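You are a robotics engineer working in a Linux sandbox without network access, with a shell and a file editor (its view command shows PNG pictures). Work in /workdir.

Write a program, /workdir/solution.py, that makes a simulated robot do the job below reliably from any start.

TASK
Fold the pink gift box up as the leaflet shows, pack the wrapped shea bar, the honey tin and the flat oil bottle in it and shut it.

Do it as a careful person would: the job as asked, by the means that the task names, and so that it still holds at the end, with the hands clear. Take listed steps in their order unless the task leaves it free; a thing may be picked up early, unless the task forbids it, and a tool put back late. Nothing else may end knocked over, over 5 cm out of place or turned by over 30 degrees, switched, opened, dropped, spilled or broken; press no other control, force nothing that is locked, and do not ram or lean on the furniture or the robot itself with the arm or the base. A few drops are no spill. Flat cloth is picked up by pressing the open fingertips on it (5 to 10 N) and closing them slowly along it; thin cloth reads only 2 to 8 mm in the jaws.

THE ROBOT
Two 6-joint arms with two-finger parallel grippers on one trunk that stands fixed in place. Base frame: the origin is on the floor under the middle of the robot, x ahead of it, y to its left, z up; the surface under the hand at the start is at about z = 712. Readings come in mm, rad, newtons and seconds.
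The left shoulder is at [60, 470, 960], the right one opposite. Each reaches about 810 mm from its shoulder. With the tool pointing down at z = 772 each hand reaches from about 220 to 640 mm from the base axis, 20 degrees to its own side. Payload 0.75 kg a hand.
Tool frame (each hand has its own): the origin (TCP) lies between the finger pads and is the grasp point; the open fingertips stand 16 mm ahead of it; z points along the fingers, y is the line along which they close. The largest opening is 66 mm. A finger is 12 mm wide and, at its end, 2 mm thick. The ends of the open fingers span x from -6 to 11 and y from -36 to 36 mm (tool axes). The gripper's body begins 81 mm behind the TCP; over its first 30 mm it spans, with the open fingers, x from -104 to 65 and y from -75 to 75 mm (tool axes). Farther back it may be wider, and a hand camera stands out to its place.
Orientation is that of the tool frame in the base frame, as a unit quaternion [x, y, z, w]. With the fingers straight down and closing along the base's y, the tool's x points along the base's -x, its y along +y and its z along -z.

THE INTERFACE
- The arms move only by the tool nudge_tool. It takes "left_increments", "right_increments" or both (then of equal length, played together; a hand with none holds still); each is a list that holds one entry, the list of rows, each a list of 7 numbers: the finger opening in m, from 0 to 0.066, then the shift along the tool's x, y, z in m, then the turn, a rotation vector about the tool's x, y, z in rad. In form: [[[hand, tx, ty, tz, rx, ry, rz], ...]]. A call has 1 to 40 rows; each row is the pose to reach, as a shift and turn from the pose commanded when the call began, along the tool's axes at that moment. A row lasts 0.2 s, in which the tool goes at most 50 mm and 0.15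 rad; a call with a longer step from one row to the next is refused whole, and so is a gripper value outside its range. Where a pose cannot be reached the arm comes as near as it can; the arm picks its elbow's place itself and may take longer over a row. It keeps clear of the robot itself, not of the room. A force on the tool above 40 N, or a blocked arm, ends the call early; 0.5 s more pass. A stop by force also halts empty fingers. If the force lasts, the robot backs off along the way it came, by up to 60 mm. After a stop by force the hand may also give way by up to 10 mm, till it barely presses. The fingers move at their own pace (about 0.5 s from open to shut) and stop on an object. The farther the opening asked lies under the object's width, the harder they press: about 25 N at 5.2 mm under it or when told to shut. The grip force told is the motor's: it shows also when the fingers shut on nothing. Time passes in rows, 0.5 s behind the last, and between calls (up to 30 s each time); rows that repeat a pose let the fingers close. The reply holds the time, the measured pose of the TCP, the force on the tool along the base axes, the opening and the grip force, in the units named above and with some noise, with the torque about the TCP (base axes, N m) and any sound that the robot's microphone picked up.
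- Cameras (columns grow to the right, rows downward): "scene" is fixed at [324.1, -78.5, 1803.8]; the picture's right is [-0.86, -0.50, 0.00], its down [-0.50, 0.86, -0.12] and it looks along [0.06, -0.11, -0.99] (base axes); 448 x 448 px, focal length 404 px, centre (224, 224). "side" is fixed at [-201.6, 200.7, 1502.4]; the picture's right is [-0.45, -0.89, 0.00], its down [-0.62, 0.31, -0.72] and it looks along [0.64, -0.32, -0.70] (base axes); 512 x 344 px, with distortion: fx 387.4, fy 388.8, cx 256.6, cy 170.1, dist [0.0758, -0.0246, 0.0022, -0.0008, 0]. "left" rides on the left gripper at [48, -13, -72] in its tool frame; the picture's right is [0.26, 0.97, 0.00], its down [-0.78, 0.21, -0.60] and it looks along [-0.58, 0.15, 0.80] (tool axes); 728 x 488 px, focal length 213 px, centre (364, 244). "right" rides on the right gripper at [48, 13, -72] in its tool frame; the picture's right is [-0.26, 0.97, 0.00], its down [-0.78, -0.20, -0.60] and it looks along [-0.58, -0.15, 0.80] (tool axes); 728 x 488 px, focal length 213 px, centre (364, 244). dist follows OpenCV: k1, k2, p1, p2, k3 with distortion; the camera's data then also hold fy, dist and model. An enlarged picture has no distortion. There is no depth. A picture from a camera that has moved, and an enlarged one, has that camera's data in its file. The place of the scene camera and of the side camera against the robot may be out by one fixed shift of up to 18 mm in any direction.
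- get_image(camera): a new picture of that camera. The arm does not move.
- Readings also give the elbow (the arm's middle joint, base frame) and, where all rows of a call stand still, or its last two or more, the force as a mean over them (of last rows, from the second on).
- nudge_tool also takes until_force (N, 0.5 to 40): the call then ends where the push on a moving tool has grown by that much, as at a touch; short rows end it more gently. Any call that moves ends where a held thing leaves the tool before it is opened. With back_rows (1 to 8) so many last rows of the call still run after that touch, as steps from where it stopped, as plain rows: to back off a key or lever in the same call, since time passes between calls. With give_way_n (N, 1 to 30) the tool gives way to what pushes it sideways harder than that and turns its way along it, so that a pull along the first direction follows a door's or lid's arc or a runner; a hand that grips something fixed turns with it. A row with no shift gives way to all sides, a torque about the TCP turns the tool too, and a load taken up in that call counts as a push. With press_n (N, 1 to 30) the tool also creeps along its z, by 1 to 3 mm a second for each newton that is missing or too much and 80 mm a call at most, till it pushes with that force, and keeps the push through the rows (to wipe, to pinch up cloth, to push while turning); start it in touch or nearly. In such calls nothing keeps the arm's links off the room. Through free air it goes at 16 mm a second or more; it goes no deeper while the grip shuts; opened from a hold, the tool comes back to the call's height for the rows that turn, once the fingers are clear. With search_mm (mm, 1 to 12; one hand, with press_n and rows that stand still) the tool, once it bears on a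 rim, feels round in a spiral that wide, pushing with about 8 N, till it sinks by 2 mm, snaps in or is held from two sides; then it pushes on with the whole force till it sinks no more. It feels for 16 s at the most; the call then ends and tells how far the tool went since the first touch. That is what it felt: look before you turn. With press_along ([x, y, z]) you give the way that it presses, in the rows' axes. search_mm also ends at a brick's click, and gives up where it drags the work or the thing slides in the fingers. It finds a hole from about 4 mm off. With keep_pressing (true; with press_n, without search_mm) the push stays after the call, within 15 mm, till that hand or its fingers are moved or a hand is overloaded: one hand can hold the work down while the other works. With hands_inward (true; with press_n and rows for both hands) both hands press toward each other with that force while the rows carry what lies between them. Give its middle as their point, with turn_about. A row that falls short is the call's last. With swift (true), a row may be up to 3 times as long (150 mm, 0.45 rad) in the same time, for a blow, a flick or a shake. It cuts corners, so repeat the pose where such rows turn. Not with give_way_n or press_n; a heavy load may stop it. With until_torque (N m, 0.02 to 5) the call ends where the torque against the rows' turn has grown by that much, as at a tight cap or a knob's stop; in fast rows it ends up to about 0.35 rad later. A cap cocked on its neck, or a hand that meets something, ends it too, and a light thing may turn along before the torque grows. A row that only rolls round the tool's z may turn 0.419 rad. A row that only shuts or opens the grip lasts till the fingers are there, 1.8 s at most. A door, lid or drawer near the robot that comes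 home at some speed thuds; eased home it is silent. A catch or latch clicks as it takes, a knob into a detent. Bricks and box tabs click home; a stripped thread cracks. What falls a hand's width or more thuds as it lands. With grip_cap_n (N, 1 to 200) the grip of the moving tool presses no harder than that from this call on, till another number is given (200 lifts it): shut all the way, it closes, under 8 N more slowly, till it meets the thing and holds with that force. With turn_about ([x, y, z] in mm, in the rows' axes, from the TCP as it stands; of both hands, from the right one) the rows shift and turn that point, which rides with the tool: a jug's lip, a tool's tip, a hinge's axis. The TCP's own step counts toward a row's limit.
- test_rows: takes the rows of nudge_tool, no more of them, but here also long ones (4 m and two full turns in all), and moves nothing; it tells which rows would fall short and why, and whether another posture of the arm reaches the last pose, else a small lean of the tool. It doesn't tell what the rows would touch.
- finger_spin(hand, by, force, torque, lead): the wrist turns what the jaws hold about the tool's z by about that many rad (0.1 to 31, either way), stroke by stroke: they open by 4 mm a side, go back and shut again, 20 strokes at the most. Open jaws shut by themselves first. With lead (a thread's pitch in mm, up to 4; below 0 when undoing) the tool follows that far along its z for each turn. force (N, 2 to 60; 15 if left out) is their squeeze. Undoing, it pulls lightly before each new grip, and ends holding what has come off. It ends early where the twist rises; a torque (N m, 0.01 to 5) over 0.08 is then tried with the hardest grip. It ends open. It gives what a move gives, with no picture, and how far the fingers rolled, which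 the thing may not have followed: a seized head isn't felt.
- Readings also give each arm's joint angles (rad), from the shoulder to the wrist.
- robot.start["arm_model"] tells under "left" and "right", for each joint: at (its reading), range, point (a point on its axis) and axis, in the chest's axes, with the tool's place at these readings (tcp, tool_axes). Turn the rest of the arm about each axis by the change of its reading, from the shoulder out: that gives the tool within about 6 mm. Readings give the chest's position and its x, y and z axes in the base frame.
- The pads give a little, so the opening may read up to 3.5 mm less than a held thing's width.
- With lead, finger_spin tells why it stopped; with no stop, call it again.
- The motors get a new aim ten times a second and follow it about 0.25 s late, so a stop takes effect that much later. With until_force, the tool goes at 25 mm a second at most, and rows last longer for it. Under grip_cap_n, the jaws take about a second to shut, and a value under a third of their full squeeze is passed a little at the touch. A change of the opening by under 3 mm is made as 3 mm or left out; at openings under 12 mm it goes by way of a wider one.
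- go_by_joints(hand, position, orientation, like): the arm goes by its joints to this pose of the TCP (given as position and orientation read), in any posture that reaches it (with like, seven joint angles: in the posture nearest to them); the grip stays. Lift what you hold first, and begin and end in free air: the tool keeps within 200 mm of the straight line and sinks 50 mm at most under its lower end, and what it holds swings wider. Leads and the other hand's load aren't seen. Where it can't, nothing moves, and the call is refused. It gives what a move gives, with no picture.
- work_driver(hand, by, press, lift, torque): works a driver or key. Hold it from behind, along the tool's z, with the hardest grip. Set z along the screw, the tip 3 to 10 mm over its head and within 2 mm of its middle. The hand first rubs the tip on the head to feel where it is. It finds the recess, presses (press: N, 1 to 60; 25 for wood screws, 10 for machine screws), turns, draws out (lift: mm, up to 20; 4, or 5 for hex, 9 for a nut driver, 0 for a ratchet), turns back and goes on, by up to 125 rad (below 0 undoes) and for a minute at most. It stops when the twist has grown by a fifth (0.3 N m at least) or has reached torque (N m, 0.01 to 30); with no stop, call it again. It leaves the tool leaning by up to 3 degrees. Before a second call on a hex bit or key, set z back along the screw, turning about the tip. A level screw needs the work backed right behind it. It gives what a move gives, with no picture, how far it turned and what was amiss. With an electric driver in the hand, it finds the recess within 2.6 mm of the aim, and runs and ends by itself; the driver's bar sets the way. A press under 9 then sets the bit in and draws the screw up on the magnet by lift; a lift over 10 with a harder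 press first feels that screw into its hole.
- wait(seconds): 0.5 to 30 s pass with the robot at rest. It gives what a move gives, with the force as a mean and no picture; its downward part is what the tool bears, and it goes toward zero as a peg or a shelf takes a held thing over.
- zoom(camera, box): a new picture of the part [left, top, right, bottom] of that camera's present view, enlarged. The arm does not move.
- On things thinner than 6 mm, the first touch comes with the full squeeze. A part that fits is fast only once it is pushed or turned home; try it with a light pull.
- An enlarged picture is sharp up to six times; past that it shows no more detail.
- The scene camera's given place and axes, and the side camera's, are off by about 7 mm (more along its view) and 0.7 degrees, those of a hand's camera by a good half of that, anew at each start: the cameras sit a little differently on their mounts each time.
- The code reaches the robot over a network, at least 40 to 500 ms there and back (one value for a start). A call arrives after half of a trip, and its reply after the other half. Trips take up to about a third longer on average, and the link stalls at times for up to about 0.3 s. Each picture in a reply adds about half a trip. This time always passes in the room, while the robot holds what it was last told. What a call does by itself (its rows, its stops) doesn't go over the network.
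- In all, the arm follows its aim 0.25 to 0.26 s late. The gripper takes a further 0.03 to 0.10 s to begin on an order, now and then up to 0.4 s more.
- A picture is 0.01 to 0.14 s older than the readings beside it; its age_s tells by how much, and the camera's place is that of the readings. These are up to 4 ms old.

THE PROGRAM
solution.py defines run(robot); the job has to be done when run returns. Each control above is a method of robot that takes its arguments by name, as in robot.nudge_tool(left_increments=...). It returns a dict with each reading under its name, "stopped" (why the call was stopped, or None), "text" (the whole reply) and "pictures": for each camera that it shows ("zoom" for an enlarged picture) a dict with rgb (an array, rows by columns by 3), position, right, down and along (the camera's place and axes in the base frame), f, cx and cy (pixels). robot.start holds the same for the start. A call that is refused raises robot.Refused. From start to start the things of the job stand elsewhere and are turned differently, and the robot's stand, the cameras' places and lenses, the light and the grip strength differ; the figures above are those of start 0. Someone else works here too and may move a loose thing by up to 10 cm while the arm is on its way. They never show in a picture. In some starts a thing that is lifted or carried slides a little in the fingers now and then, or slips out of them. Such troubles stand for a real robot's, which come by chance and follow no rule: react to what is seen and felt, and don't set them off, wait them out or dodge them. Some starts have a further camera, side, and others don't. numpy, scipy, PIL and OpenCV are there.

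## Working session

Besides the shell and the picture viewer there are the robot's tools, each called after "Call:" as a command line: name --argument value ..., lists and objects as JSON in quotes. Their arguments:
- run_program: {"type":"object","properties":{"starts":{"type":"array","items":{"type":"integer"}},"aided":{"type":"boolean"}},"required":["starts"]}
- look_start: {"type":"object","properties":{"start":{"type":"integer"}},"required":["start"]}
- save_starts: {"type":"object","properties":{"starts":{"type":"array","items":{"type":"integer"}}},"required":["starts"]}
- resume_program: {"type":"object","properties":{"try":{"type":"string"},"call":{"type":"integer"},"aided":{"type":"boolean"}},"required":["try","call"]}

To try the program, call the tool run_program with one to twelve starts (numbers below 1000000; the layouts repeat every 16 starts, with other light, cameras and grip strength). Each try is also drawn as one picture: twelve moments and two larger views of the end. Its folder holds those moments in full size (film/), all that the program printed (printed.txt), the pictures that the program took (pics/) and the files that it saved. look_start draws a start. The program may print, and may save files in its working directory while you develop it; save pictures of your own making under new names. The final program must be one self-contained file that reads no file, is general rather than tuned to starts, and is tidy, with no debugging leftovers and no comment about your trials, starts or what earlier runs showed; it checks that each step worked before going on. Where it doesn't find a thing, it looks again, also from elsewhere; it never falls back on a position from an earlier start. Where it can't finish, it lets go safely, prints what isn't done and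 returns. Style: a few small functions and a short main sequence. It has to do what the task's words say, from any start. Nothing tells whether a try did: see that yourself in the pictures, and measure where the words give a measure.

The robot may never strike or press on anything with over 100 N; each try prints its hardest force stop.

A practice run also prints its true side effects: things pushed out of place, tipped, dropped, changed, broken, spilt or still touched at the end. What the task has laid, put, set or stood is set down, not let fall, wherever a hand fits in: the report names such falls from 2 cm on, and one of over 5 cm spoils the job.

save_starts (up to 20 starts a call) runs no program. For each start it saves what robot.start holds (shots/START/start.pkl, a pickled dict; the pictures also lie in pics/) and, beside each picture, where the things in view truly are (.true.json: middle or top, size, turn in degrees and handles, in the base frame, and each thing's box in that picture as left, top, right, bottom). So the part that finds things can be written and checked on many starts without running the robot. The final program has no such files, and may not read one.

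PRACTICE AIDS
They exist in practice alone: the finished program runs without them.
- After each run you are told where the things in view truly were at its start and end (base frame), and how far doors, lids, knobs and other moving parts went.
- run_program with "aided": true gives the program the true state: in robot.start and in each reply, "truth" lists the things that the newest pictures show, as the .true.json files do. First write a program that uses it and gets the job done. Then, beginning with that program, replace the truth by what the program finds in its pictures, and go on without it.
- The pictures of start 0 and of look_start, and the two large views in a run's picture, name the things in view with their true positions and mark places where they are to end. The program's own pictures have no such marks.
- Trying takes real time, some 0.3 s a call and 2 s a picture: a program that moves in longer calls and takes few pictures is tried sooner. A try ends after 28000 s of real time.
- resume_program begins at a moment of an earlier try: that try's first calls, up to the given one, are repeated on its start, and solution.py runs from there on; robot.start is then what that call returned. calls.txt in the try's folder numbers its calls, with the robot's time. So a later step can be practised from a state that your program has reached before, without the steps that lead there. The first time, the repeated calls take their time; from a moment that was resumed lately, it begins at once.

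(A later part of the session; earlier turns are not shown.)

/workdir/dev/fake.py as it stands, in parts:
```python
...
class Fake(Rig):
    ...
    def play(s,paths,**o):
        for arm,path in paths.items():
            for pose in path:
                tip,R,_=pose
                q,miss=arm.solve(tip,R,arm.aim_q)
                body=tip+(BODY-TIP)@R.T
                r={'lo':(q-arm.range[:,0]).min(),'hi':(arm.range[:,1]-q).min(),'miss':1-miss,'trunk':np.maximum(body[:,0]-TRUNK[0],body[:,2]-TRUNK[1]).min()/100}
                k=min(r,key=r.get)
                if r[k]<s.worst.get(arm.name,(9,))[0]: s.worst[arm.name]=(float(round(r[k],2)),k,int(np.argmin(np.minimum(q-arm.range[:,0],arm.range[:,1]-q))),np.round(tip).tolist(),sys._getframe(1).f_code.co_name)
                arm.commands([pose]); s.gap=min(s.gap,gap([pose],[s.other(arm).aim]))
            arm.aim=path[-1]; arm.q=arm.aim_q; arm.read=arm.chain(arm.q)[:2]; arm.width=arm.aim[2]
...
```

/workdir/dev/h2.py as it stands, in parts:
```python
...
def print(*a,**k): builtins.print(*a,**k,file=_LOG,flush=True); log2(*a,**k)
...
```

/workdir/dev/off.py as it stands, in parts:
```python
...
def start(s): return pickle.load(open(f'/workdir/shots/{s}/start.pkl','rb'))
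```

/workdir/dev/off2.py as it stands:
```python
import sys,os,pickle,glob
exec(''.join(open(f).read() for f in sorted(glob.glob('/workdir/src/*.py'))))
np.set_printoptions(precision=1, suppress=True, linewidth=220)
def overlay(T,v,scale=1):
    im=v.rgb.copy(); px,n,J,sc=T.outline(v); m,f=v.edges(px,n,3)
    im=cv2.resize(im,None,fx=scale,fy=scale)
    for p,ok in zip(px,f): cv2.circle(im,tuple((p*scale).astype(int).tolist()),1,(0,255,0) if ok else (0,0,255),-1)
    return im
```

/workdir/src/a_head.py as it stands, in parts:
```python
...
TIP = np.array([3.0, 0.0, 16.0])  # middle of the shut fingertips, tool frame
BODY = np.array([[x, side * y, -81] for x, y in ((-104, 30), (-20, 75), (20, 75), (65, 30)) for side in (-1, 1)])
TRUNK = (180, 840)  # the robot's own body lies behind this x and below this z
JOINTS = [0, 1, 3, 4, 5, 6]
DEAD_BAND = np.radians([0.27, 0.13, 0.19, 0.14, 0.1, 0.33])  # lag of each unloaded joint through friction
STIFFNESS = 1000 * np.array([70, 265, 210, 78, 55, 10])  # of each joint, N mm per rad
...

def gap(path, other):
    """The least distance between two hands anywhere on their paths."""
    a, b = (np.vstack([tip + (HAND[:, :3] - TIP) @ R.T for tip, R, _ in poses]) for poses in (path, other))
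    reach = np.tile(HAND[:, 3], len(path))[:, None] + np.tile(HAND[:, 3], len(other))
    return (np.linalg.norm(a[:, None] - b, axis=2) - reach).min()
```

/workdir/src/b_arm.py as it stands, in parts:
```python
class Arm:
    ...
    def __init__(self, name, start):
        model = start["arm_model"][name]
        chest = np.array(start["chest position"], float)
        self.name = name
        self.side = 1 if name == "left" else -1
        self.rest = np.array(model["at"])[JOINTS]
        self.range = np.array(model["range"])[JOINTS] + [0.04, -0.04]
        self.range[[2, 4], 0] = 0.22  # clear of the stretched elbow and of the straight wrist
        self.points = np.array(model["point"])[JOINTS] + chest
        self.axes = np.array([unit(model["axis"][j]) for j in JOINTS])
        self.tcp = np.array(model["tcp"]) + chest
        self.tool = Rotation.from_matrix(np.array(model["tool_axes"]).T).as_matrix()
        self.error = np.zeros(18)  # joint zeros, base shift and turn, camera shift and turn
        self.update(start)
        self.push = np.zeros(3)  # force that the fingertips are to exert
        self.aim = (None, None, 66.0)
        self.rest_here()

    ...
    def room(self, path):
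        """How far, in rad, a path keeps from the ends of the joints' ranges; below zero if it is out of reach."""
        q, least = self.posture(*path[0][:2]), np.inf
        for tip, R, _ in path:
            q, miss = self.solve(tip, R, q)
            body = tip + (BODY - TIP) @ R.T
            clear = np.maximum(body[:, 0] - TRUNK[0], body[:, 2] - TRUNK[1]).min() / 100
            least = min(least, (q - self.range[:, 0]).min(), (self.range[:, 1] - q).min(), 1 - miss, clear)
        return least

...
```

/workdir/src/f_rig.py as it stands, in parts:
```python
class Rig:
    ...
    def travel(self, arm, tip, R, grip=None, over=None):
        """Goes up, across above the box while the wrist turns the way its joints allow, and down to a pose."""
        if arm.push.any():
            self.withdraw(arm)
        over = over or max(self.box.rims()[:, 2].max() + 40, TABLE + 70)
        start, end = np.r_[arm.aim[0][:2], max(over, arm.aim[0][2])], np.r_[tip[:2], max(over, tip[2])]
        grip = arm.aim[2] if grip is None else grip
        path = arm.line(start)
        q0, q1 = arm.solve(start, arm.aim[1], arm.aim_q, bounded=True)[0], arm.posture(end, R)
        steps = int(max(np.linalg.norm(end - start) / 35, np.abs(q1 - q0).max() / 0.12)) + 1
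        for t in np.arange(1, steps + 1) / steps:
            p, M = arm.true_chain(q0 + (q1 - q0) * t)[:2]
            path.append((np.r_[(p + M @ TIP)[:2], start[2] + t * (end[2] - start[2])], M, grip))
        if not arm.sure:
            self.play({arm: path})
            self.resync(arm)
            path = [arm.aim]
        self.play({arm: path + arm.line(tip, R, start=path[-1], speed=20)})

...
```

View /tmp/m.png

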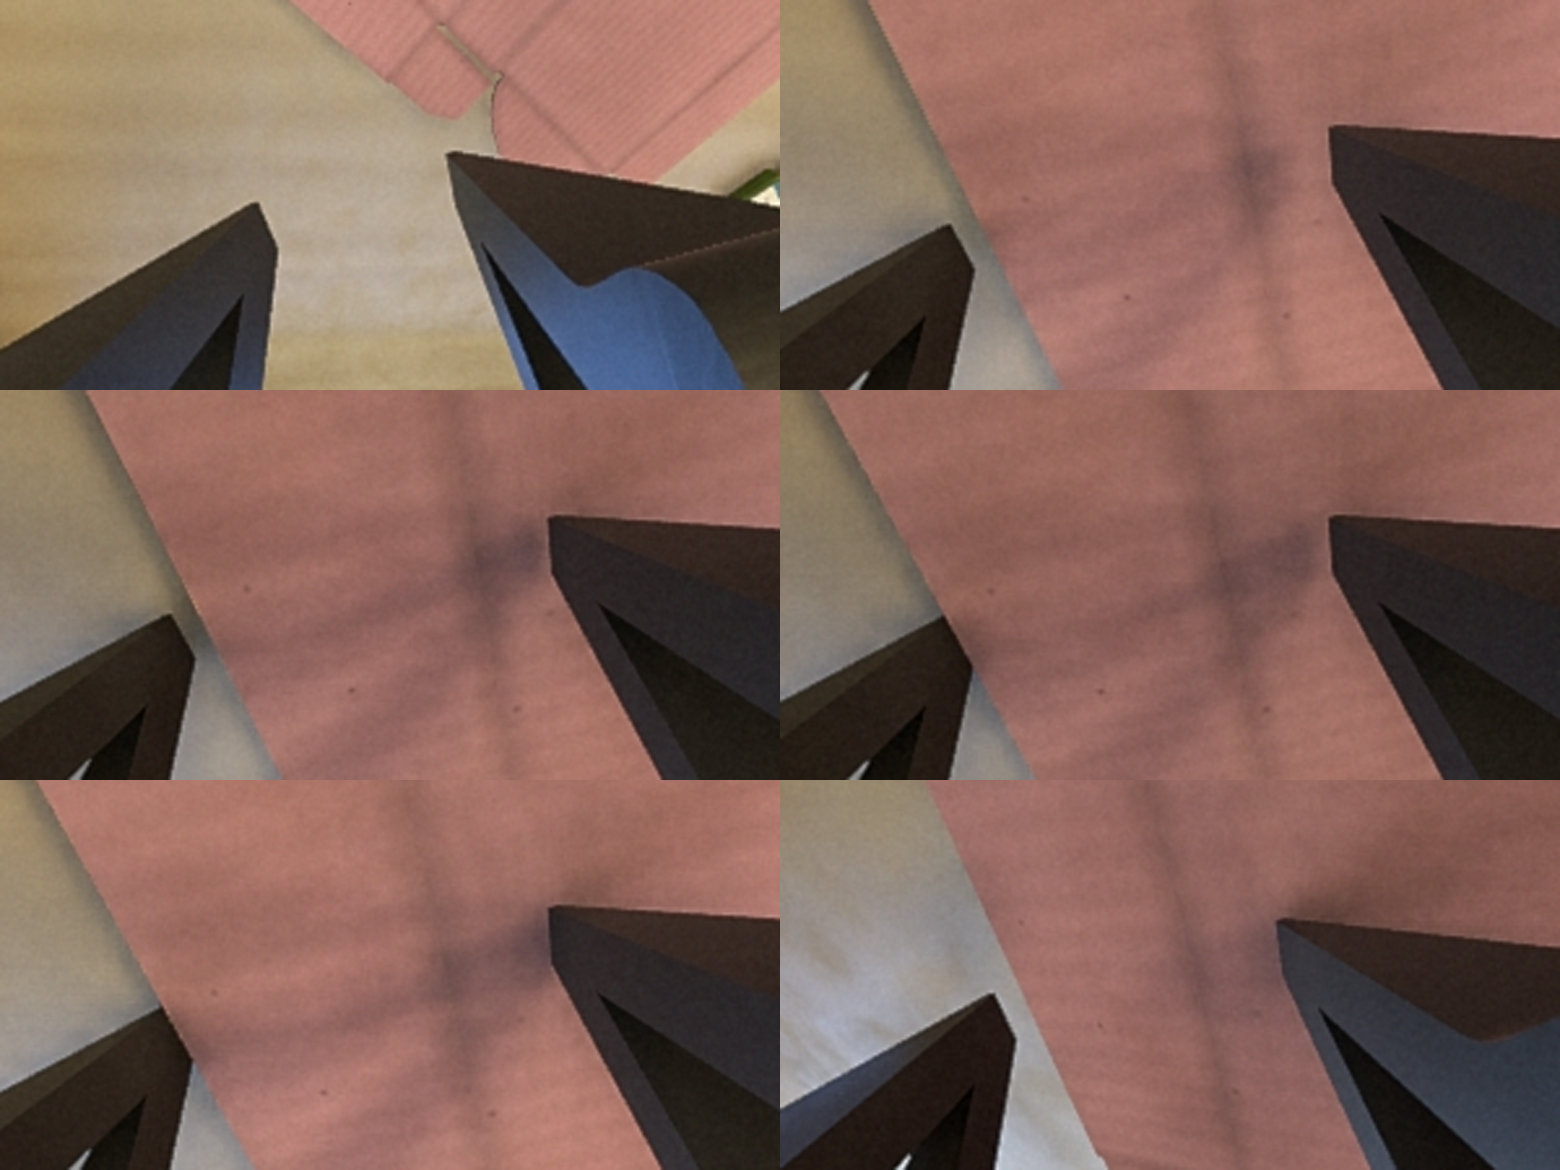

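```bash
cd /workdir; python3 - <<'E'
import cv2,numpy as np
im=cv2.imread('runs/057_start15/pics/127_right.png')[...,::-1].astype(float)
for n,(u,v) in {'side':(330,95),'ear':(348,65),'ear2':(300,128),'base':(270,60),'table sun':(130,110),'table':(380,130),'table2':(160,150),'shadow':(385,55),'tin':(218,133)}.items():
    u,v=int(u*728/540),int(v*728/540); c=im[v-2:v+3,u-2:u+3].mean((0,1)); l=np.log(c+8); print(n,c.round(),'red %.2f blue %.2f'%(l[0]-l[1],l[2]-l[1]))
E
python3 - <<'E'
p='/workdir/src/a_head.py'; s=open(p).read()
s=s.replace('''BODY = np.array([[x, side * y, -81] for x, y in ((-104, 30), (-20, 75), (20, 75), (65, 30)) for side in (-1, 1)])
TRUNK = (180, 840)  # the robot's own body lies behind this x and below this z
''','''BODY = np.array([[x, side * y, -81] for x, y in ((-104, 30), (-20, 75), (20, 75), (65, 30)) for side in (-1, 1)])
OUTERMOST = np.vstack([BODY, [(3, -42, 16), (3, 42, 16)]]) - TIP  # of the hand, from the fingertips
TRUNK = (180, 860)  # the robot's own body lies behind this x and below this z
''')
s=s.replace('''def gap(path, other):''','''def off_trunk(tip, R):
    """How far a hand keeps from the robot's own body."""
    return (tip + OUTERMOST @ R.T - [TRUNK[0], np.inf, TRUNK[1]]).max(1).min()


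def gap(path, other):''')
open(p,'w').write(s)
p='/workdir/src/b_arm.py'; s=open(p).read()
s=s.replace('''            body = tip + (BODY - TIP) @ R.T
            clear = np.maximum(body[:, 0] - TRUNK[0], body[:, 2] - TRUNK[1]).min() / 100
            least = min(least, (q - self.range[:, 0]).min(), (self.range[:, 1] - q).min(), 1 - miss, clear)''','''            least = min(least, (q - self.range[:, 0]).min(), (self.range[:, 1] - q).min(), 1 - miss, off_trunk(tip, R) / 100)''')
s=s.replace('''        self.side = 1 if name == "left" else -1
''','''        self.side = 1 if name == "left" else -1
        self.eye = np.array([48, -13 * self.side, -72]) - TIP  # its camera, from the fingertips
''')
open(p,'w').write(s)
p='/workdir/src/f_rig.py'; s=open(p).read()
s=s.replace('''            path.append((np.r_[(p + M @ TIP)[:2], start[2] + t * (end[2] - start[2])], M, grip))''','''            p = np.r_[(p + M @ TIP)[:2], start[2] + t * (end[2] - start[2])]
            while off_trunk(p, M) < 12:
                p = p + [3, 0, 3]
            path.append((p, M, grip))''')
open(p,'w').write(s)
p='/workdir/dev/fake.py'; s=open(p).read()
s=s.replace("np.maximum(body[:,0]-TRUNK[0],body[:,2]-TRUNK[1]).min()/100","off_trunk(tip,R)/100")
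open(p,'w').write(s)
E
```

```text
side [255. 230. 231.] red 0.10 blue 0.00
ear [255. 231. 232.] red 0.09 blue 0.00
ear2 [255. 232. 232.] red 0.09 blue -0.00
base [254. 191. 189.] red 0.27 blue -0.01
table sun [199. 175. 141.] red 0.12 blue -0.21
table [24. 18. 13.] red 0.23 blue -0.19
table2 [163. 166. 160.] red -0.02 blue -0.03
shadow [164. 147. 119.] red 0.10 blue -0.20
tin [126. 113.  84.] red 0.10 blue -0.28
```

```bash
cd /workdir; wc -l src/*.py; cat src/a_head.py src/b_arm.py
```

```text
  103 src/a_head.py
  147 src/b_arm.py
  102 src/c_box.py
  186 src/d_sight.py
   62 src/e_items.py
  148 src/f_rig.py
   86 src/g_look.py
  175 src/h_carry.py
  321 src/i_fold.py
   29 src/z_main.py
 1359 total
from itertools import compress, islice, product

import cv2
import numpy as np
from scipy.ndimage import map_coordinates
from scipy.spatial.transform import Rotation

UP = np.array([0.0, 0.0, 1.0])
TABLE = 712.0
CARD = 3.0
FLIP = np.diag([-1.0, -1.0, 1.0])  # half a turn about the tool's axis
TIP = np.array([3.0, 0.0, 16.0])  # middle of the shut fingertips, tool frame
BODY = np.array([[x, side * y, -81] for x, y in ((-104, 30), (-20, 75), (20, 75), (65, 30)) for side in (-1, 1)])
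OUTERMOST = np.vstack([BODY, [(3, -42, 16), (3, 42, 16)]]) - TIP  # of the hand, from the fingertips
TRUNK = (180, 860)  # the robot's own body lies behind this x and below this z
JOINTS = [0, 1, 3, 4, 5, 6]
DEAD_BAND = np.radians([0.27, 0.13, 0.19, 0.14, 0.1, 0.33])  # lag of each unloaded joint through friction
STIFFNESS = 1000 * np.array([70, 265, 210, 78, 55, 10])  # of each joint, N mm per rad
HAND = np.array([(0, y, -96, 24) for y in (-55, -20, 20, 55)] + [(0, y, -50, 22) for y in (-25, 25)]  # as balls
                + [(-45, 0, -105, 30), (-78, 0, -105, 34), (46, 0, -85, 27), (0, 0, -140, 40), (0, 0, -190, 40)])
FINGERS = np.array([(364, 184), (170, 212), (90, 330), (60, 420), (0, 420), (0, 488),  # hidden in a hand's picture
                    (728, 488), (728, 420), (668, 420), (638, 330), (558, 212)])


class Failed(Exception):
    """A step could not be done."""


class Stopped(Failed):
    """A move did not run its course."""


def unit(v):
    v = np.asarray(v, float)
    return v / np.linalg.norm(v)


def along(degrees):
    return np.array([np.cos(np.radians(degrees)), np.sin(np.radians(degrees))])


def azimuth(v):
    return np.degrees(np.arctan2(v[1], v[0]))


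def turn(rotvec):
    return cv2.Rodrigues(np.asarray(rotvec, float))[0]


def turn_of(R):
    return Rotation.from_matrix(R).as_rotvec()


def spin(axis, degrees):
    return turn(unit(axis) * np.radians(degrees))


def axes(z, y):
    z = unit(z)
    y = unit(y - z * (z @ y))
    return np.column_stack([np.cross(y, z), y, z])


def lean(azimuth, tilt, roll=0.0):
    """Tool pointing down with its wrist leaning towards an azimuth; at roll 0 the jaws close across the lean."""
    u = spin(UP, azimuth)[:, 0]
    t = np.radians(tilt)
    return axes(-u * np.sin(t) - UP * np.cos(t), np.cross(u, UP)) @ spin(UP, roll)


def swung(pose, point, axis, degrees, grip=None):
    """A pose turned about a line."""
    R = spin(axis, degrees)
    return point + R @ (pose[0] - point), R @ pose[1], pose[2] if grip is None else grip


def rows_between(a, b, shift, angle):
    """How many steps of at most that shift and angle lead from one pose to another."""
    return int(max(np.linalg.norm(b[0] - a[0]) / shift, np.linalg.norm(turn_of(b[1] @ a[1].T)) / angle)) + 1


def between(a, b, steps):
    """Evenly spaced poses after a, up to b."""
    swing = turn_of(b[1] @ a[1].T)
    return [(a[0] + (b[0] - a[0]) * t, turn(swing * t) @ a[1], b[2]) for t in np.arange(1, steps + 1) / steps]


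def through(stages, steps):
    """Evenly spaced rows of numbers that lead through the given ones."""
    legs = zip(stages, stages[1:], np.broadcast_to(steps, len(stages) - 1))
    return np.vstack([np.linspace(a, b, count, endpoint=False) for a, b, count in legs] + [stages[-1]])


def off_trunk(tip, R):
    """How far a hand keeps from the robot's own body."""
    return (tip + OUTERMOST @ R.T - [TRUNK[0], np.inf, TRUNK[1]]).max(1).min()


def gap(path, other):
    """The least distance between two hands anywhere on their paths."""
    a, b = (np.vstack([tip + (HAND[:, :3] - TIP) @ R.T for tip, R, _ in poses]) for poses in (path, other))
    reach = np.tile(HAND[:, 3], len(path))[:, None] + np.tile(HAND[:, 3], len(other))
    return (np.linalg.norm(a[:, None] - b, axis=2) - reach).min()


class Arm:
    """One arm: its kinematics, the error of its readings and the pose it was last told."""

    def __init__(self, name, start):
        model = start["arm_model"][name]
        chest = np.array(start["chest position"], float)
        self.name = name
        self.side = 1 if name == "left" else -1
        self.eye = np.array([48, -13 * self.side, -72]) - TIP  # its camera, from the fingertips
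        self.rest = np.array(model["at"])[JOINTS]
        self.range = np.array(model["range"])[JOINTS] + [0.04, -0.04]
        self.range[[2, 4], 0] = 0.22  # clear of the stretched elbow and of the straight wrist
        self.points = np.array(model["point"])[JOINTS] + chest
        self.axes = np.array([unit(model["axis"][j]) for j in JOINTS])
        self.tcp = np.array(model["tcp"]) + chest
        self.tool = Rotation.from_matrix(np.array(model["tool_axes"]).T).as_matrix()
        self.error = np.zeros(18)  # joint zeros, base shift and turn, camera shift and turn
        self.update(start)
        self.push = np.zeros(3)  # force that the fingertips are to exert
        self.aim = (None, None, 66.0)
        self.rest_here()

    def update(self, reply):
        self.read = (np.array(reply[self.name + "_position"], float),
                     Rotation.from_quat(reply[self.name + "_orientation"]).as_matrix())
        self.q = np.array(reply[self.name + "_joint angles"])[JOINTS]
        self.width = reply[self.name + "_gripper_width"]
        self.squeeze = reply[self.name + "_gripper_force"]
        self.force = np.array(reply[self.name + "_force"], float)

    def chain(self, q):
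        """TCP, tool axes, and a point and the direction of each joint's axis."""
        R, shift, points, directions = np.eye(3), np.zeros(3), [], []
        for point, axis, angle in zip(self.points, self.axes, q - self.rest):
            points.append(R @ point + shift)
            directions.append(R @ axis)
            step = turn(axis * angle)
            shift = shift + R @ (point - step @ point)
            R = R @ step
        return R @ self.tcp + shift, R @ self.tool, np.array(points), np.array(directions)

    def effect(self, q, point):
        """How joint angles and a shift and turn of the arm's base move a point that rides on the tool."""
        _, _, points, directions = self.chain(q)
        eye = np.eye(3)
        return np.block([[np.cross(directions, point - points).T, eye, np.cross(eye, point - points[1]).T],
                         [directions.T, 0 * eye, eye]])

    def true_chain(self, q):
        p, R, points, directions = self.chain(q + self.error[:6])
        tilt = turn(self.error[9:12])
        return tilt @ (p - points[1]) + points[1] + self.error[6:9], tilt @ R, points, directions

    def corrected(self, read, q):
        """The true TCP and tool axes behind a reading."""
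        p, R = self.chain(q)[:2]
        true_p, true_R = self.true_chain(q)[:2]
        return read[0] + true_p - p, true_R @ R.T @ read[1]

    def pose(self):
        """Where the fingertips truly are, and the tool's axes."""
        p, R = self.corrected(self.read, self.q)
        return p + R @ TIP, R

    def solve(self, tip, R, q, bounded=False):
        """Joint angles near q that put the fingertips there, and by how much they miss.

        Bounded, the joints keep inside their ranges, and the tool rather leans than misses its place."""
        low, high = self.range.T if bounded else (-9, 9)
        weight = 30 if bounded else 200
        for _ in range(40):
            q = np.clip(q, low, high)
            p, now, points, directions = self.true_chain(q)
            p = p + now @ TIP
            miss = np.r_[tip - p, weight * turn_of(R @ now.T)]
            J = np.vstack([np.cross(directions, p - points).T, weight * directions.T])
            J = J * ~((q <= low) & (miss @ J < 0) | (q >= high) & (miss @ J > 0))
            step = np.linalg.solve(J.T @ J + 9 * np.eye(6), J.T @ miss)
            if np.abs(step).max() < 5e-5:
                break
            q = q + step * min(1, 0.4 / np.abs(step).max())
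        return np.clip(q, low, high), np.linalg.norm(miss)

    def posture(self, tip, R):
        """Joint angles for a pose, elbow up and with the wrist unwound."""
        away = tip - 216 * R[:, 2] - self.points[1]
        ahead = self.tcp - self.points[1]
        waist = self.rest[0] + np.arctan2(away[1], away[0]) - np.arctan2(ahead[1], ahead[0])
        q = np.array([waist, 0.6, 1.2, 0.0, 1.2, 0.0])
        q[5] = turn_of(self.chain(q)[1].T @ R)[2] * np.sign(self.axes[5] @ self.tool[:, 2])
        q = self.solve(tip, R, q)[0]
        return (q + np.pi) % (2 * np.pi) - np.pi

    def stretch(self, pose):
        """The distance from shoulder to wrist, as a share of the most."""
        wrist = pose[0] - 216 * pose[1][:, 2]
        return np.linalg.norm(wrist - self.points[1]) / np.linalg.norm(np.diff(self.points[[1, 2, 4]], axis=0), axis=1).sum()

    def room(self, path):
        """How far, in rad, a path keeps from the ends of the joints' ranges; below zero if it is out of reach."""
        q, least = self.posture(*path[0][:2]), np.inf
        for tip, R, _ in path:
            q, miss = self.solve(tip, R, q)
            least = min(least, (q - self.range[:, 0]).min(), (self.range[:, 1] - q).min(), 1 - miss, off_trunk(tip, R) / 100)
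        return least

    def best_roll(self, path):
        """Of the two rolls that give the same grip, the path in that one which leaves the joints more room."""
        return max(([(tip, R @ roll, grip) for tip, R, grip in path] for roll in (np.eye(3), FLIP)), key=self.room)

    def trail(self):
        return np.linalg.norm(self.pose()[0] - self.aim[0])

    def sag(self, q):
        """How far each joint gives under the arm's own weight."""
        p, R, points, directions = self.chain(q)
        weights = ((points[2], 9.1, 2), (points[4], 4.9, 3), (p - 90 * R[:, 2] - 2 * R[:, 0], 2.6, 6))
        return sum((np.cross(at - points, -weight * UP) * directions).sum(1) * (np.arange(6) < borne)
                   for at, weight, borne in weights) / STIFFNESS

    def rest_here(self):
        """Guesses from the readings what the motors aim at, as is needed after a stop."""
        self.told, self.sure = self.chain(self.q - self.sag(self.q))[:2], False
        self.aim_q, self.lag, self.strain = self.q, np.zeros(6), np.zeros(6)
        self.aim = (*self.pose(), self.aim[2])

    def line(self, tip=None, R=None, grip=None, speed=30, start=None):
        """Evenly spaced poses from the present aim (or from start) to a new one."""
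        start = start or self.aim
        end = [old if new is None else new for old, new in zip(start, (tip, R, grip))]
        return between(start, end, rows_between(start, end, speed, min(0.11, speed / 100)))

    def commands(self, path):
        """The poses to tell the motors so that the fingertips follow a path in spite of errors and friction."""
        out = []
        for tip, R, grip in path:
            q, miss = self.solve(tip, R, self.aim_q)
            if miss > 1 or (np.minimum(q - self.range[:, 0], self.range[:, 1] - q) < 0).any():
                q = self.solve(tip, R, self.aim_q, bounded=True)[0]
            strain = self.effect(q, tip)[:3, :6].T @ self.push / STIFFNESS
            self.lag = np.clip(self.lag + (q + strain - self.aim_q - self.strain) / np.radians(0.15), -1, 1)
            self.aim_q, self.strain = q, strain
            sag = self.sag(q)
            out.append((*self.chain(q + strain - sag + self.lag * (DEAD_BAND + 0.56 * np.abs(sag)))[:2], grip))
        return out
```

```bash
cd /workdir; cat src/c_box.py src/d_sight.py
```

```text
def mirrored(half):
    return half + [(-x, y) for x, y in half[::-1]]


def blank():
    """The panels of the flat blank: parent, a point of the crease, the way out from the crease, and outline."""
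    panels = {
        "base": (None, None, None, mirrored([(86.5, -71.7), (86.5, 71.6)])),
        "front": ("base", (0, -71.7), (0, -1), mirrored([(87.5, -119.8), (87.5, -71.7)])),
        "top": ("front", (0, -119.8), (0, -1), mirrored([(83.3, -126.7), (83.5, -119.8)])),
        "inner": ("top", (0, -126.7), (0, -1), mirrored(
            [(29.5, -172.5), (31, -175.5), (63.5, -175.5), (65, -172.5), (80.7, -172.5), (83.3, -126.7)])),
        "back": ("base", (0, 71.6), (0, 1), mirrored([(87.5, 71.6), (87.5, 119.5)])),
        "lid": ("back", (0, 119.5), (0, 1), mirrored([(83, 119.5), (83, 252.4)])),
        "flap": ("lid", (0, 252.4), (0, 1), mirrored([(77, 252.4), (66, 294.5)]))}
    for sx in (1, -1):
        def half(outline):
            return [(sx * x, y) for x, y in outline[::sx]]
        panels["side", sx] = ("base", (86.5 * sx, 0), (sx, 0), half([(86.5, -69), (134.8, -69), (134.8, 69), (86.5, 69)]))
        panels["ear", sx, -1] = (("side", sx), (0, -68), (0, -1), half(
            [(89.5, -128), (122.8, -128), (132.8, -108), (132.8, -68), (89.5, -68)]))
        panels["ear", sx, 1] = (("side", sx), (0, 68), (0, 1), half(
            [(89.5, 68), (132.8, 68), (132.8, 104.5), (122.8, 124.3), (89.5, 124.3)]))
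        panels["wing", sx] = ("lid", (82.2 * sx, 0), (sx, 0), half(
            [(82.2, 126.5), (90, 129.5), (97, 134.5), (104, 141.5), (113, 155), (121.5, 170), (121.5, 232), (82.2, 247.5)]))
    return panels


def rim(outline):
    """Points every 4 mm along an outline, with the outward direction at each."""
    rows = []
    for a, b in zip(np.array(outline), np.roll(outline, -1, 0)):
        way, length = unit(b - a), np.linalg.norm(b - a)
        rows += [(*(a + way * s), 0, way[1], -way[0], 0) for s in np.arange(2 + length % 4 / 2, length - 1.9, 4)]
    return np.array(rows)


PANELS = blank()
CREASES = list(PANELS)[1:]
RIMS = {name: rim(panel[3]) for name, panel in PANELS.items()}
SIDES = [("side", 1), ("side", -1)]
FLAPS = {"inner": (48.5, [(0, -124)]), "flap": (42, [(0, 252.4)]),  # how long each is, and where its crease may be worked
         **{("side", sx): (48.3, [(86.5 * sx, y) for y in (0, 22, -22, 44, -44)]) for sx in (1, -1)},
         **{("wing", sx): (39.3, [(82.2 * sx, 200)]) for sx in (1, -1)}}


class Box:
    """Place and folds of the box; its frame has x to its right, y to its back and its origin under the base's middle."""

    def __init__(self, x, y, yaw, angles=None):
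        self.origin, self.yaw, self.R = np.array([x, y, TABLE]), yaw, spin(UP, yaw)
        self.angles = angles or dict.fromkeys(CREASES, 0.0)

    def at(self, x, y, z=0.0):
        return self.origin + self.R @ [x, y, z]

    def way(self, x, y, z=0.0):
        return self.R @ unit([x, y, z])

    def frames(self):
        """For each panel, the turn and shift that lead from the flat blank to the room, and the creases that carry it."""
        frames = {"base": (self.R, self.at(0, 0, CARD / 2), {})}
        for name in CREASES:
            parent, point, out, _ = PANELS[name]
            R, shift, creases = frames[parent]
            point, axis = np.array([*point, 0]), np.array([out[1], -out[0], 0])
            fold = turn(axis * np.radians(self.angles[name]))
            frames[name] = (R @ fold, shift + R @ (point - fold @ point), {**creases, name: (shift + R @ point, R @ axis)})
        return frames

    def faces(self):
        """The corners of both faces of every panel."""
        return [np.array(PANELS[name][3]) @ R[:, :2].T + shift + side * CARD / 2 * R[:, 2]
                for name, (R, shift, _) in self.frames().items() for side in (-1, 1)]

    def rims(self):
        return np.vstack([RIMS[name][:, :3] @ R.T + shift for name, (R, shift, _) in self.frames().items()])

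    def cover(self):
        """Points of the table that lie under the box."""
        middles = [face.mean(0) for face in self.faces()[::2]]
        return np.vstack([self.rims()[::2], middles])[:, :2]

    def local(self, points):
        """Points on the table as seen in the box's frame."""
        return (points - self.origin[:2]) @ self.R[:2, :2]

    def on(self, name, point, folds, tool=np.eye(3)):
        """Where a point and axes that ride on a panel of the blank come to be with some creases folded otherwise."""
        R, shift, _ = Box(*self.origin[:2], self.yaw, {**self.angles, **folds}).frames()[name]
        return R @ point + shift, R @ tool

    def towards(self, goal, share):
        """The box that share of the way to another place."""
        x, y, _ = self.origin + share * (goal.origin - self.origin)
        return Box(x, y, self.yaw + share * ((goal.yaw - self.yaw + 180) % 360 - 180), self.angles)


SIDE_PLACE = Box(385, -105, 180)  # here the right hand reaches both sides
WORKPLACE = Box(362, -24, 180)  # here both hands reach all the rest


def drawn(outlines, shape):
    """A mask of what the outlines cover."""
    mask = np.zeros(shape, np.uint8)
    for outline in outlines:
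        cv2.fillPoly(mask, [np.round((np.clip(outline, -9999, 9999) - 0.5) * 8).astype(np.int32)], 1, shift=3)
    return mask


def sample(image, pixels):
    return map_coordinates(image, [pixels[..., 1] - 0.5, pixels[..., 0] - 0.5], order=1, mode="nearest")


class View:
    """A picture, the place of its camera, and which of its pixels show card (1), table (-1) or neither."""

    def __init__(self, picture, arm=None):
        self.rgb, self.f, self.centre = picture["rgb"], picture["f"], np.array([picture["cx"], picture["cy"]])
        self.given = np.array(picture["position"], float), np.column_stack([picture[k] for k in ("right", "down", "along")])
        self.arm, self.reading = arm, arm and (arm.read, arm.q)
        logs = np.log(cv2.GaussianBlur(self.rgb.astype(np.float32), (0, 0), 0.7) + 8)
        red, blue = logs[..., 0] - logs[..., 1], logs[..., 2] - logs[..., 1]
        self.hue = np.dstack([red, blue])
        self.light, self.pink = logs[..., 0], np.minimum(red + blue, 1.3 * red)
        self.free = 1 - drawn([FINGERS] if arm else [], red.shape)
        card = (self.pink > 0.14) & (self.light > np.log(70))
        table = (self.pink < 0.1) & (blue < 0) & (self.light > np.log(100)) & (self.rgb[..., 1] < 250)
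        self.evidence = (card.astype(np.float32) - table) * self.free
        self.place(np.zeros(6))

    def place(self, slack):
        """Puts the camera where the arm's calibration and a further small shift and turn say it is."""
        self.position, self.axes = self.given
        if self.arm:
            (p, R), (true_p, self.tool) = self.reading[0], self.arm.corrected(*self.reading)
            self.position = true_p + self.tool @ ((self.position - p) @ R + self.arm.error[12:15])
            self.axes = self.tool @ turn(self.arm.error[15:]) @ R.T @ self.axes
        self.position, self.axes = self.position + slack[:3], turn(slack[3:]) @ self.axes

    def project(self, points):
        ahead = (points - self.position) @ self.axes
        return self.centre + self.f * ahead[..., :2] / np.maximum(ahead[..., 2:], 5)

    def plan(self, image, middle, half, step, height):
        """An image as seen from straight above on a level plane; columns run along x and rows along y."""
        grid = np.arange(-half, half + step / 2, step)
        points = np.stack(np.broadcast_arrays(middle[0] + grid, middle[1] + grid[:, None], height), -1)
        pixels = (self.project(points) - 0.5).astype(np.float32)
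        return cv2.remap(image, pixels[..., 0], pixels[..., 1], cv2.INTER_LINEAR)

    def bare(self, spots, radius):
        """Whether the table has nothing but its own hue around each spot."""
        hues = np.array([self.plan(self.hue, spot, radius, 4, TABLE) for spot in spots])
        return (abs(hues - np.median(hues, axis=(0, 1, 2))).max(3) > 0.16).mean((1, 2)) < 0.02

    def shadow(self, box):
        return drawn([self.project(face) for face in box.faces()], self.pink.shape)

    def edges(self, pixels, normals, reach):
        """How far along each normal the card ends, and whether such an end was found."""
        steps = np.arange(-reach - 3, reach + 3.1, 0.5)
        lines = pixels[:, None] + steps[:, None] * normals[:, None]
        pink, light, free = (sample(image, lines) for image in (self.pink, self.light, self.free))
        ends = (pink[:, :-12] > 0.14) & (pink[:, 12:] < 0.14) & (light[:, 12:] > light[:, :-12] - 0.6)
        slope = pink[:, 4:-8] - pink[:, 8:-4]
        merit = slope * ends * free[:, 12:] * free[:, :-12] / (1 + (steps[6:-6] / reach) ** 2 / 2)
        rows, best = np.arange(len(pixels)), np.clip(merit.argmax(1), 1, merit.shape[1] - 2)
        a, b, c = (slope[rows, best + k] for k in (-1, 0, 1))
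        nudge = np.clip(0.25 * (a - c) / np.minimum(a - 2 * b + c, -1e-6), -0.5, 0.5)
        return steps[best + 6] + nudge, (merit[rows, best] > 0.05) & (best == merit.argmax(1))


class Tracker:
    """A Kalman filter over both arms' errors, the slack of the present camera, and the box's place and folds."""

    SLACK, PLACE, FOLDS = slice(36, 42), slice(42, 45), slice(45, None)

    def __init__(self, arms):
        self.state = np.zeros(45 + len(CREASES))
        self.parts = {arm: slice(18 * i, 18 * i + 18) for i, arm in enumerate(arms)}
        for arm, part in self.parts.items():
            arm.error = self.state[part]
        arm_doubt = np.r_[np.radians([1, 1, 1, 2, 2, 2]), [4] * 3, [0.005] * 3, [4] * 3, [0.007] * 3]
        self.cov = np.diag(np.r_[arm_doubt, arm_doubt, [1] * 9, [0.3] * len(CREASES)] ** 2)

    @property
    def box(self):
        return Box(*self.state[self.PLACE], dict(zip(CREASES, self.state[self.FOLDS])))

    def index(self, part):
        return np.arange(len(self.state))[45 + CREASES.index(part) if part in CREASES else part]

    def assume(self, part, value, doubt=4):
        """Replaces what is known about a crease or another part of the state."""
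        index = np.atleast_1d(self.index(part))
        self.cov[index], self.cov[:, index] = 0, 0
        self.state[index], self.cov[index, index] = value, np.square(doubt)

    def search(self, view, yaws):
        """Finds the box anywhere on the table, at one of these turns."""
        middle, box, found = np.array([380, -60]), self.box, []
        seen = view.plan(view.evidence, middle, 600, 3, TABLE)
        for yaw in yaws:
            faces = [(view.position + (face - view.position) * (TABLE - view.position[2]) / (face[:, 2:] - view.position[2]))
                     for face in Box(*box.origin[:2], yaw, box.angles).faces()]
            shape = drawn([(face - box.origin)[:, :2] / 3 + 110.5 for face in faces], (221, 221))
            _, score, _, at = cv2.minMaxLoc(cv2.matchTemplate(seen, shape.astype(np.float32), cv2.TM_CCORR))
            found.append((score, *(middle - 270 + 3 * np.array(at)), yaw))
        self.assume(self.PLACE, max(found)[1:], [20, 20, 4])

    def scan(self, view, name, expected):
        """Finds roughly how far one crease is folded."""
        box, angles, scores = self.box, np.arange(0, 115, 3.0), []
        for box.angles[name] in angles:
            scores.append(cv2.sumElems(view.evidence * view.shadow(box))[0])
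        return angles[np.argmax(scores - abs(angles - expected))]

    def outline(self, view):
        """Pixels of the box's outline, the outward normal at each, and how the state moves them along it."""
        box, rows = self.box, []
        covered = view.shadow(box)
        for name, (R, shift, creases) in box.frames().items():
            points = RIMS[name][:, :3] @ R.T + shift + np.sign((view.position - shift) @ R[:, 2]) * CARD / 2 * R[:, 2]
            out = RIMS[name][:, 3:] @ R.T
            across = np.cross(np.cross(out, R[:, 2]), points - view.position)
            across *= np.sign((across * out).sum(1, keepdims=True)) / np.linalg.norm(across @ view.axes[:, :2], axis=1)[:, None]
            depth = (points - view.position) @ view.axes[:, 2]
            pull = across * view.f / np.maximum(depth, 5)[:, None]
            J = np.zeros((len(points), len(self.state)))
            J[:, self.SLACK] = -np.c_[pull, np.cross(points - view.position, pull)]
            J[:, self.PLACE] = np.c_[pull[:, :2], np.radians(np.cross(points - box.origin, pull)[:, 2])]
            for crease, (point, axis) in creases.items():
                J[:, self.index(crease)] = np.radians(np.cross(points - point, pull) @ axis)
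            rows.append((view.project(points), across @ view.axes[:, :2], J, np.linalg.norm(pull, axis=1), depth))
        pixels, normals, J, scale, depth = map(np.concatenate, zip(*rows))
        if view.arm:
            J[:, self.parts[view.arm]] = J[:, self.SLACK] @ np.c_[
                view.arm.effect(view.reading[1], view.position), np.kron(np.eye(2), view.tool)]
        keep = (depth > 30) & (pixels > 4).all(1) & (pixels < np.array(covered.shape[::-1]) - 4).all(1)
        keep &= sample(view.free, pixels) > 0
        for beyond in (2 + 2.5 * scale, 4 + 4 * scale):
            keep &= sample(covered, pixels + beyond[:, None] * normals) == 0
        return pixels[keep], normals[keep], J[keep], scale[keep]

    def fit(self, view, loose=()):
        """Fits the state to the card's edges; keeps the result and returns True if the picture bears it out."""
        self.assume(self.SLACK, 0, np.repeat([0.5, 0.002] if view.arm else [10, 0.012], 3))
        prior, known = self.state.copy(), np.linalg.inv(self.cov)
        for reach in (30, 20, 20, 12, 9, 8, 5, 4, 3, 3):
            view.place(self.state[self.SLACK])
            for name in loose if reach == 9 else ():
                self.state[self.index(name)] = self.scan(view, name, prior[self.index(name)])
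            pixels, normals, J, scale = self.outline(view)
            misses, found = view.edges(pixels, normals, reach)
            weights = found / (1 + (5 * misses / reach) ** 2) / (max(reach / 4, 1) ** 2 + scale ** 2)
            information = known + J.T @ (J * weights[:, None])
            self.state += np.linalg.solve(information, J.T @ (weights * misses) + known @ (prior - self.state))
        covered = view.shadow(self.box)
        inside = view.evidence[covered > 0]
        around = view.evidence[cv2.dilate(covered, np.ones((17, 17))) > cv2.dilate(covered, np.ones((5, 5)))]
        surprise = (self.state - prior) @ known @ (self.state - prior)
        self.quality = ((found & (abs(misses) < 1.5)).sum(), len(found), (inside < 0).sum() / max(1, (inside > 0).sum()), (around > 0).sum() / max(1, around.size), surprise)
        if self.quality[0] > 40 and self.quality[2] < 0.25 and self.quality[3] < 0.2 and surprise < 60:
            self.cov = np.linalg.inv(information)
            return True
        self.state[:] = prior
        view.place(np.zeros(6))
        return False

    def loosen(self, loose):
        """Allows for what the hands may have done to the box since it was last seen."""
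        self.assume(self.PLACE, self.state[self.PLACE], [12, 12, 4])
        for name, angle in self.box.angles.items():
            self.assume(name, angle, 30 if name in loose else 1 if abs(angle) < 5 else 4)

    def update(self, view, loose=()):
        """Fits the box where it was, or else wherever the picture shows it."""
        if self.fit(view, loose):
            return True
        place = self.state[self.PLACE].copy()
        self.search(view, place[2] + np.arange(-48, 49, 4))
        if self.fit(view, loose):
            return True
        self.assume(self.PLACE, place, [12, 12, 4])
        return False
```

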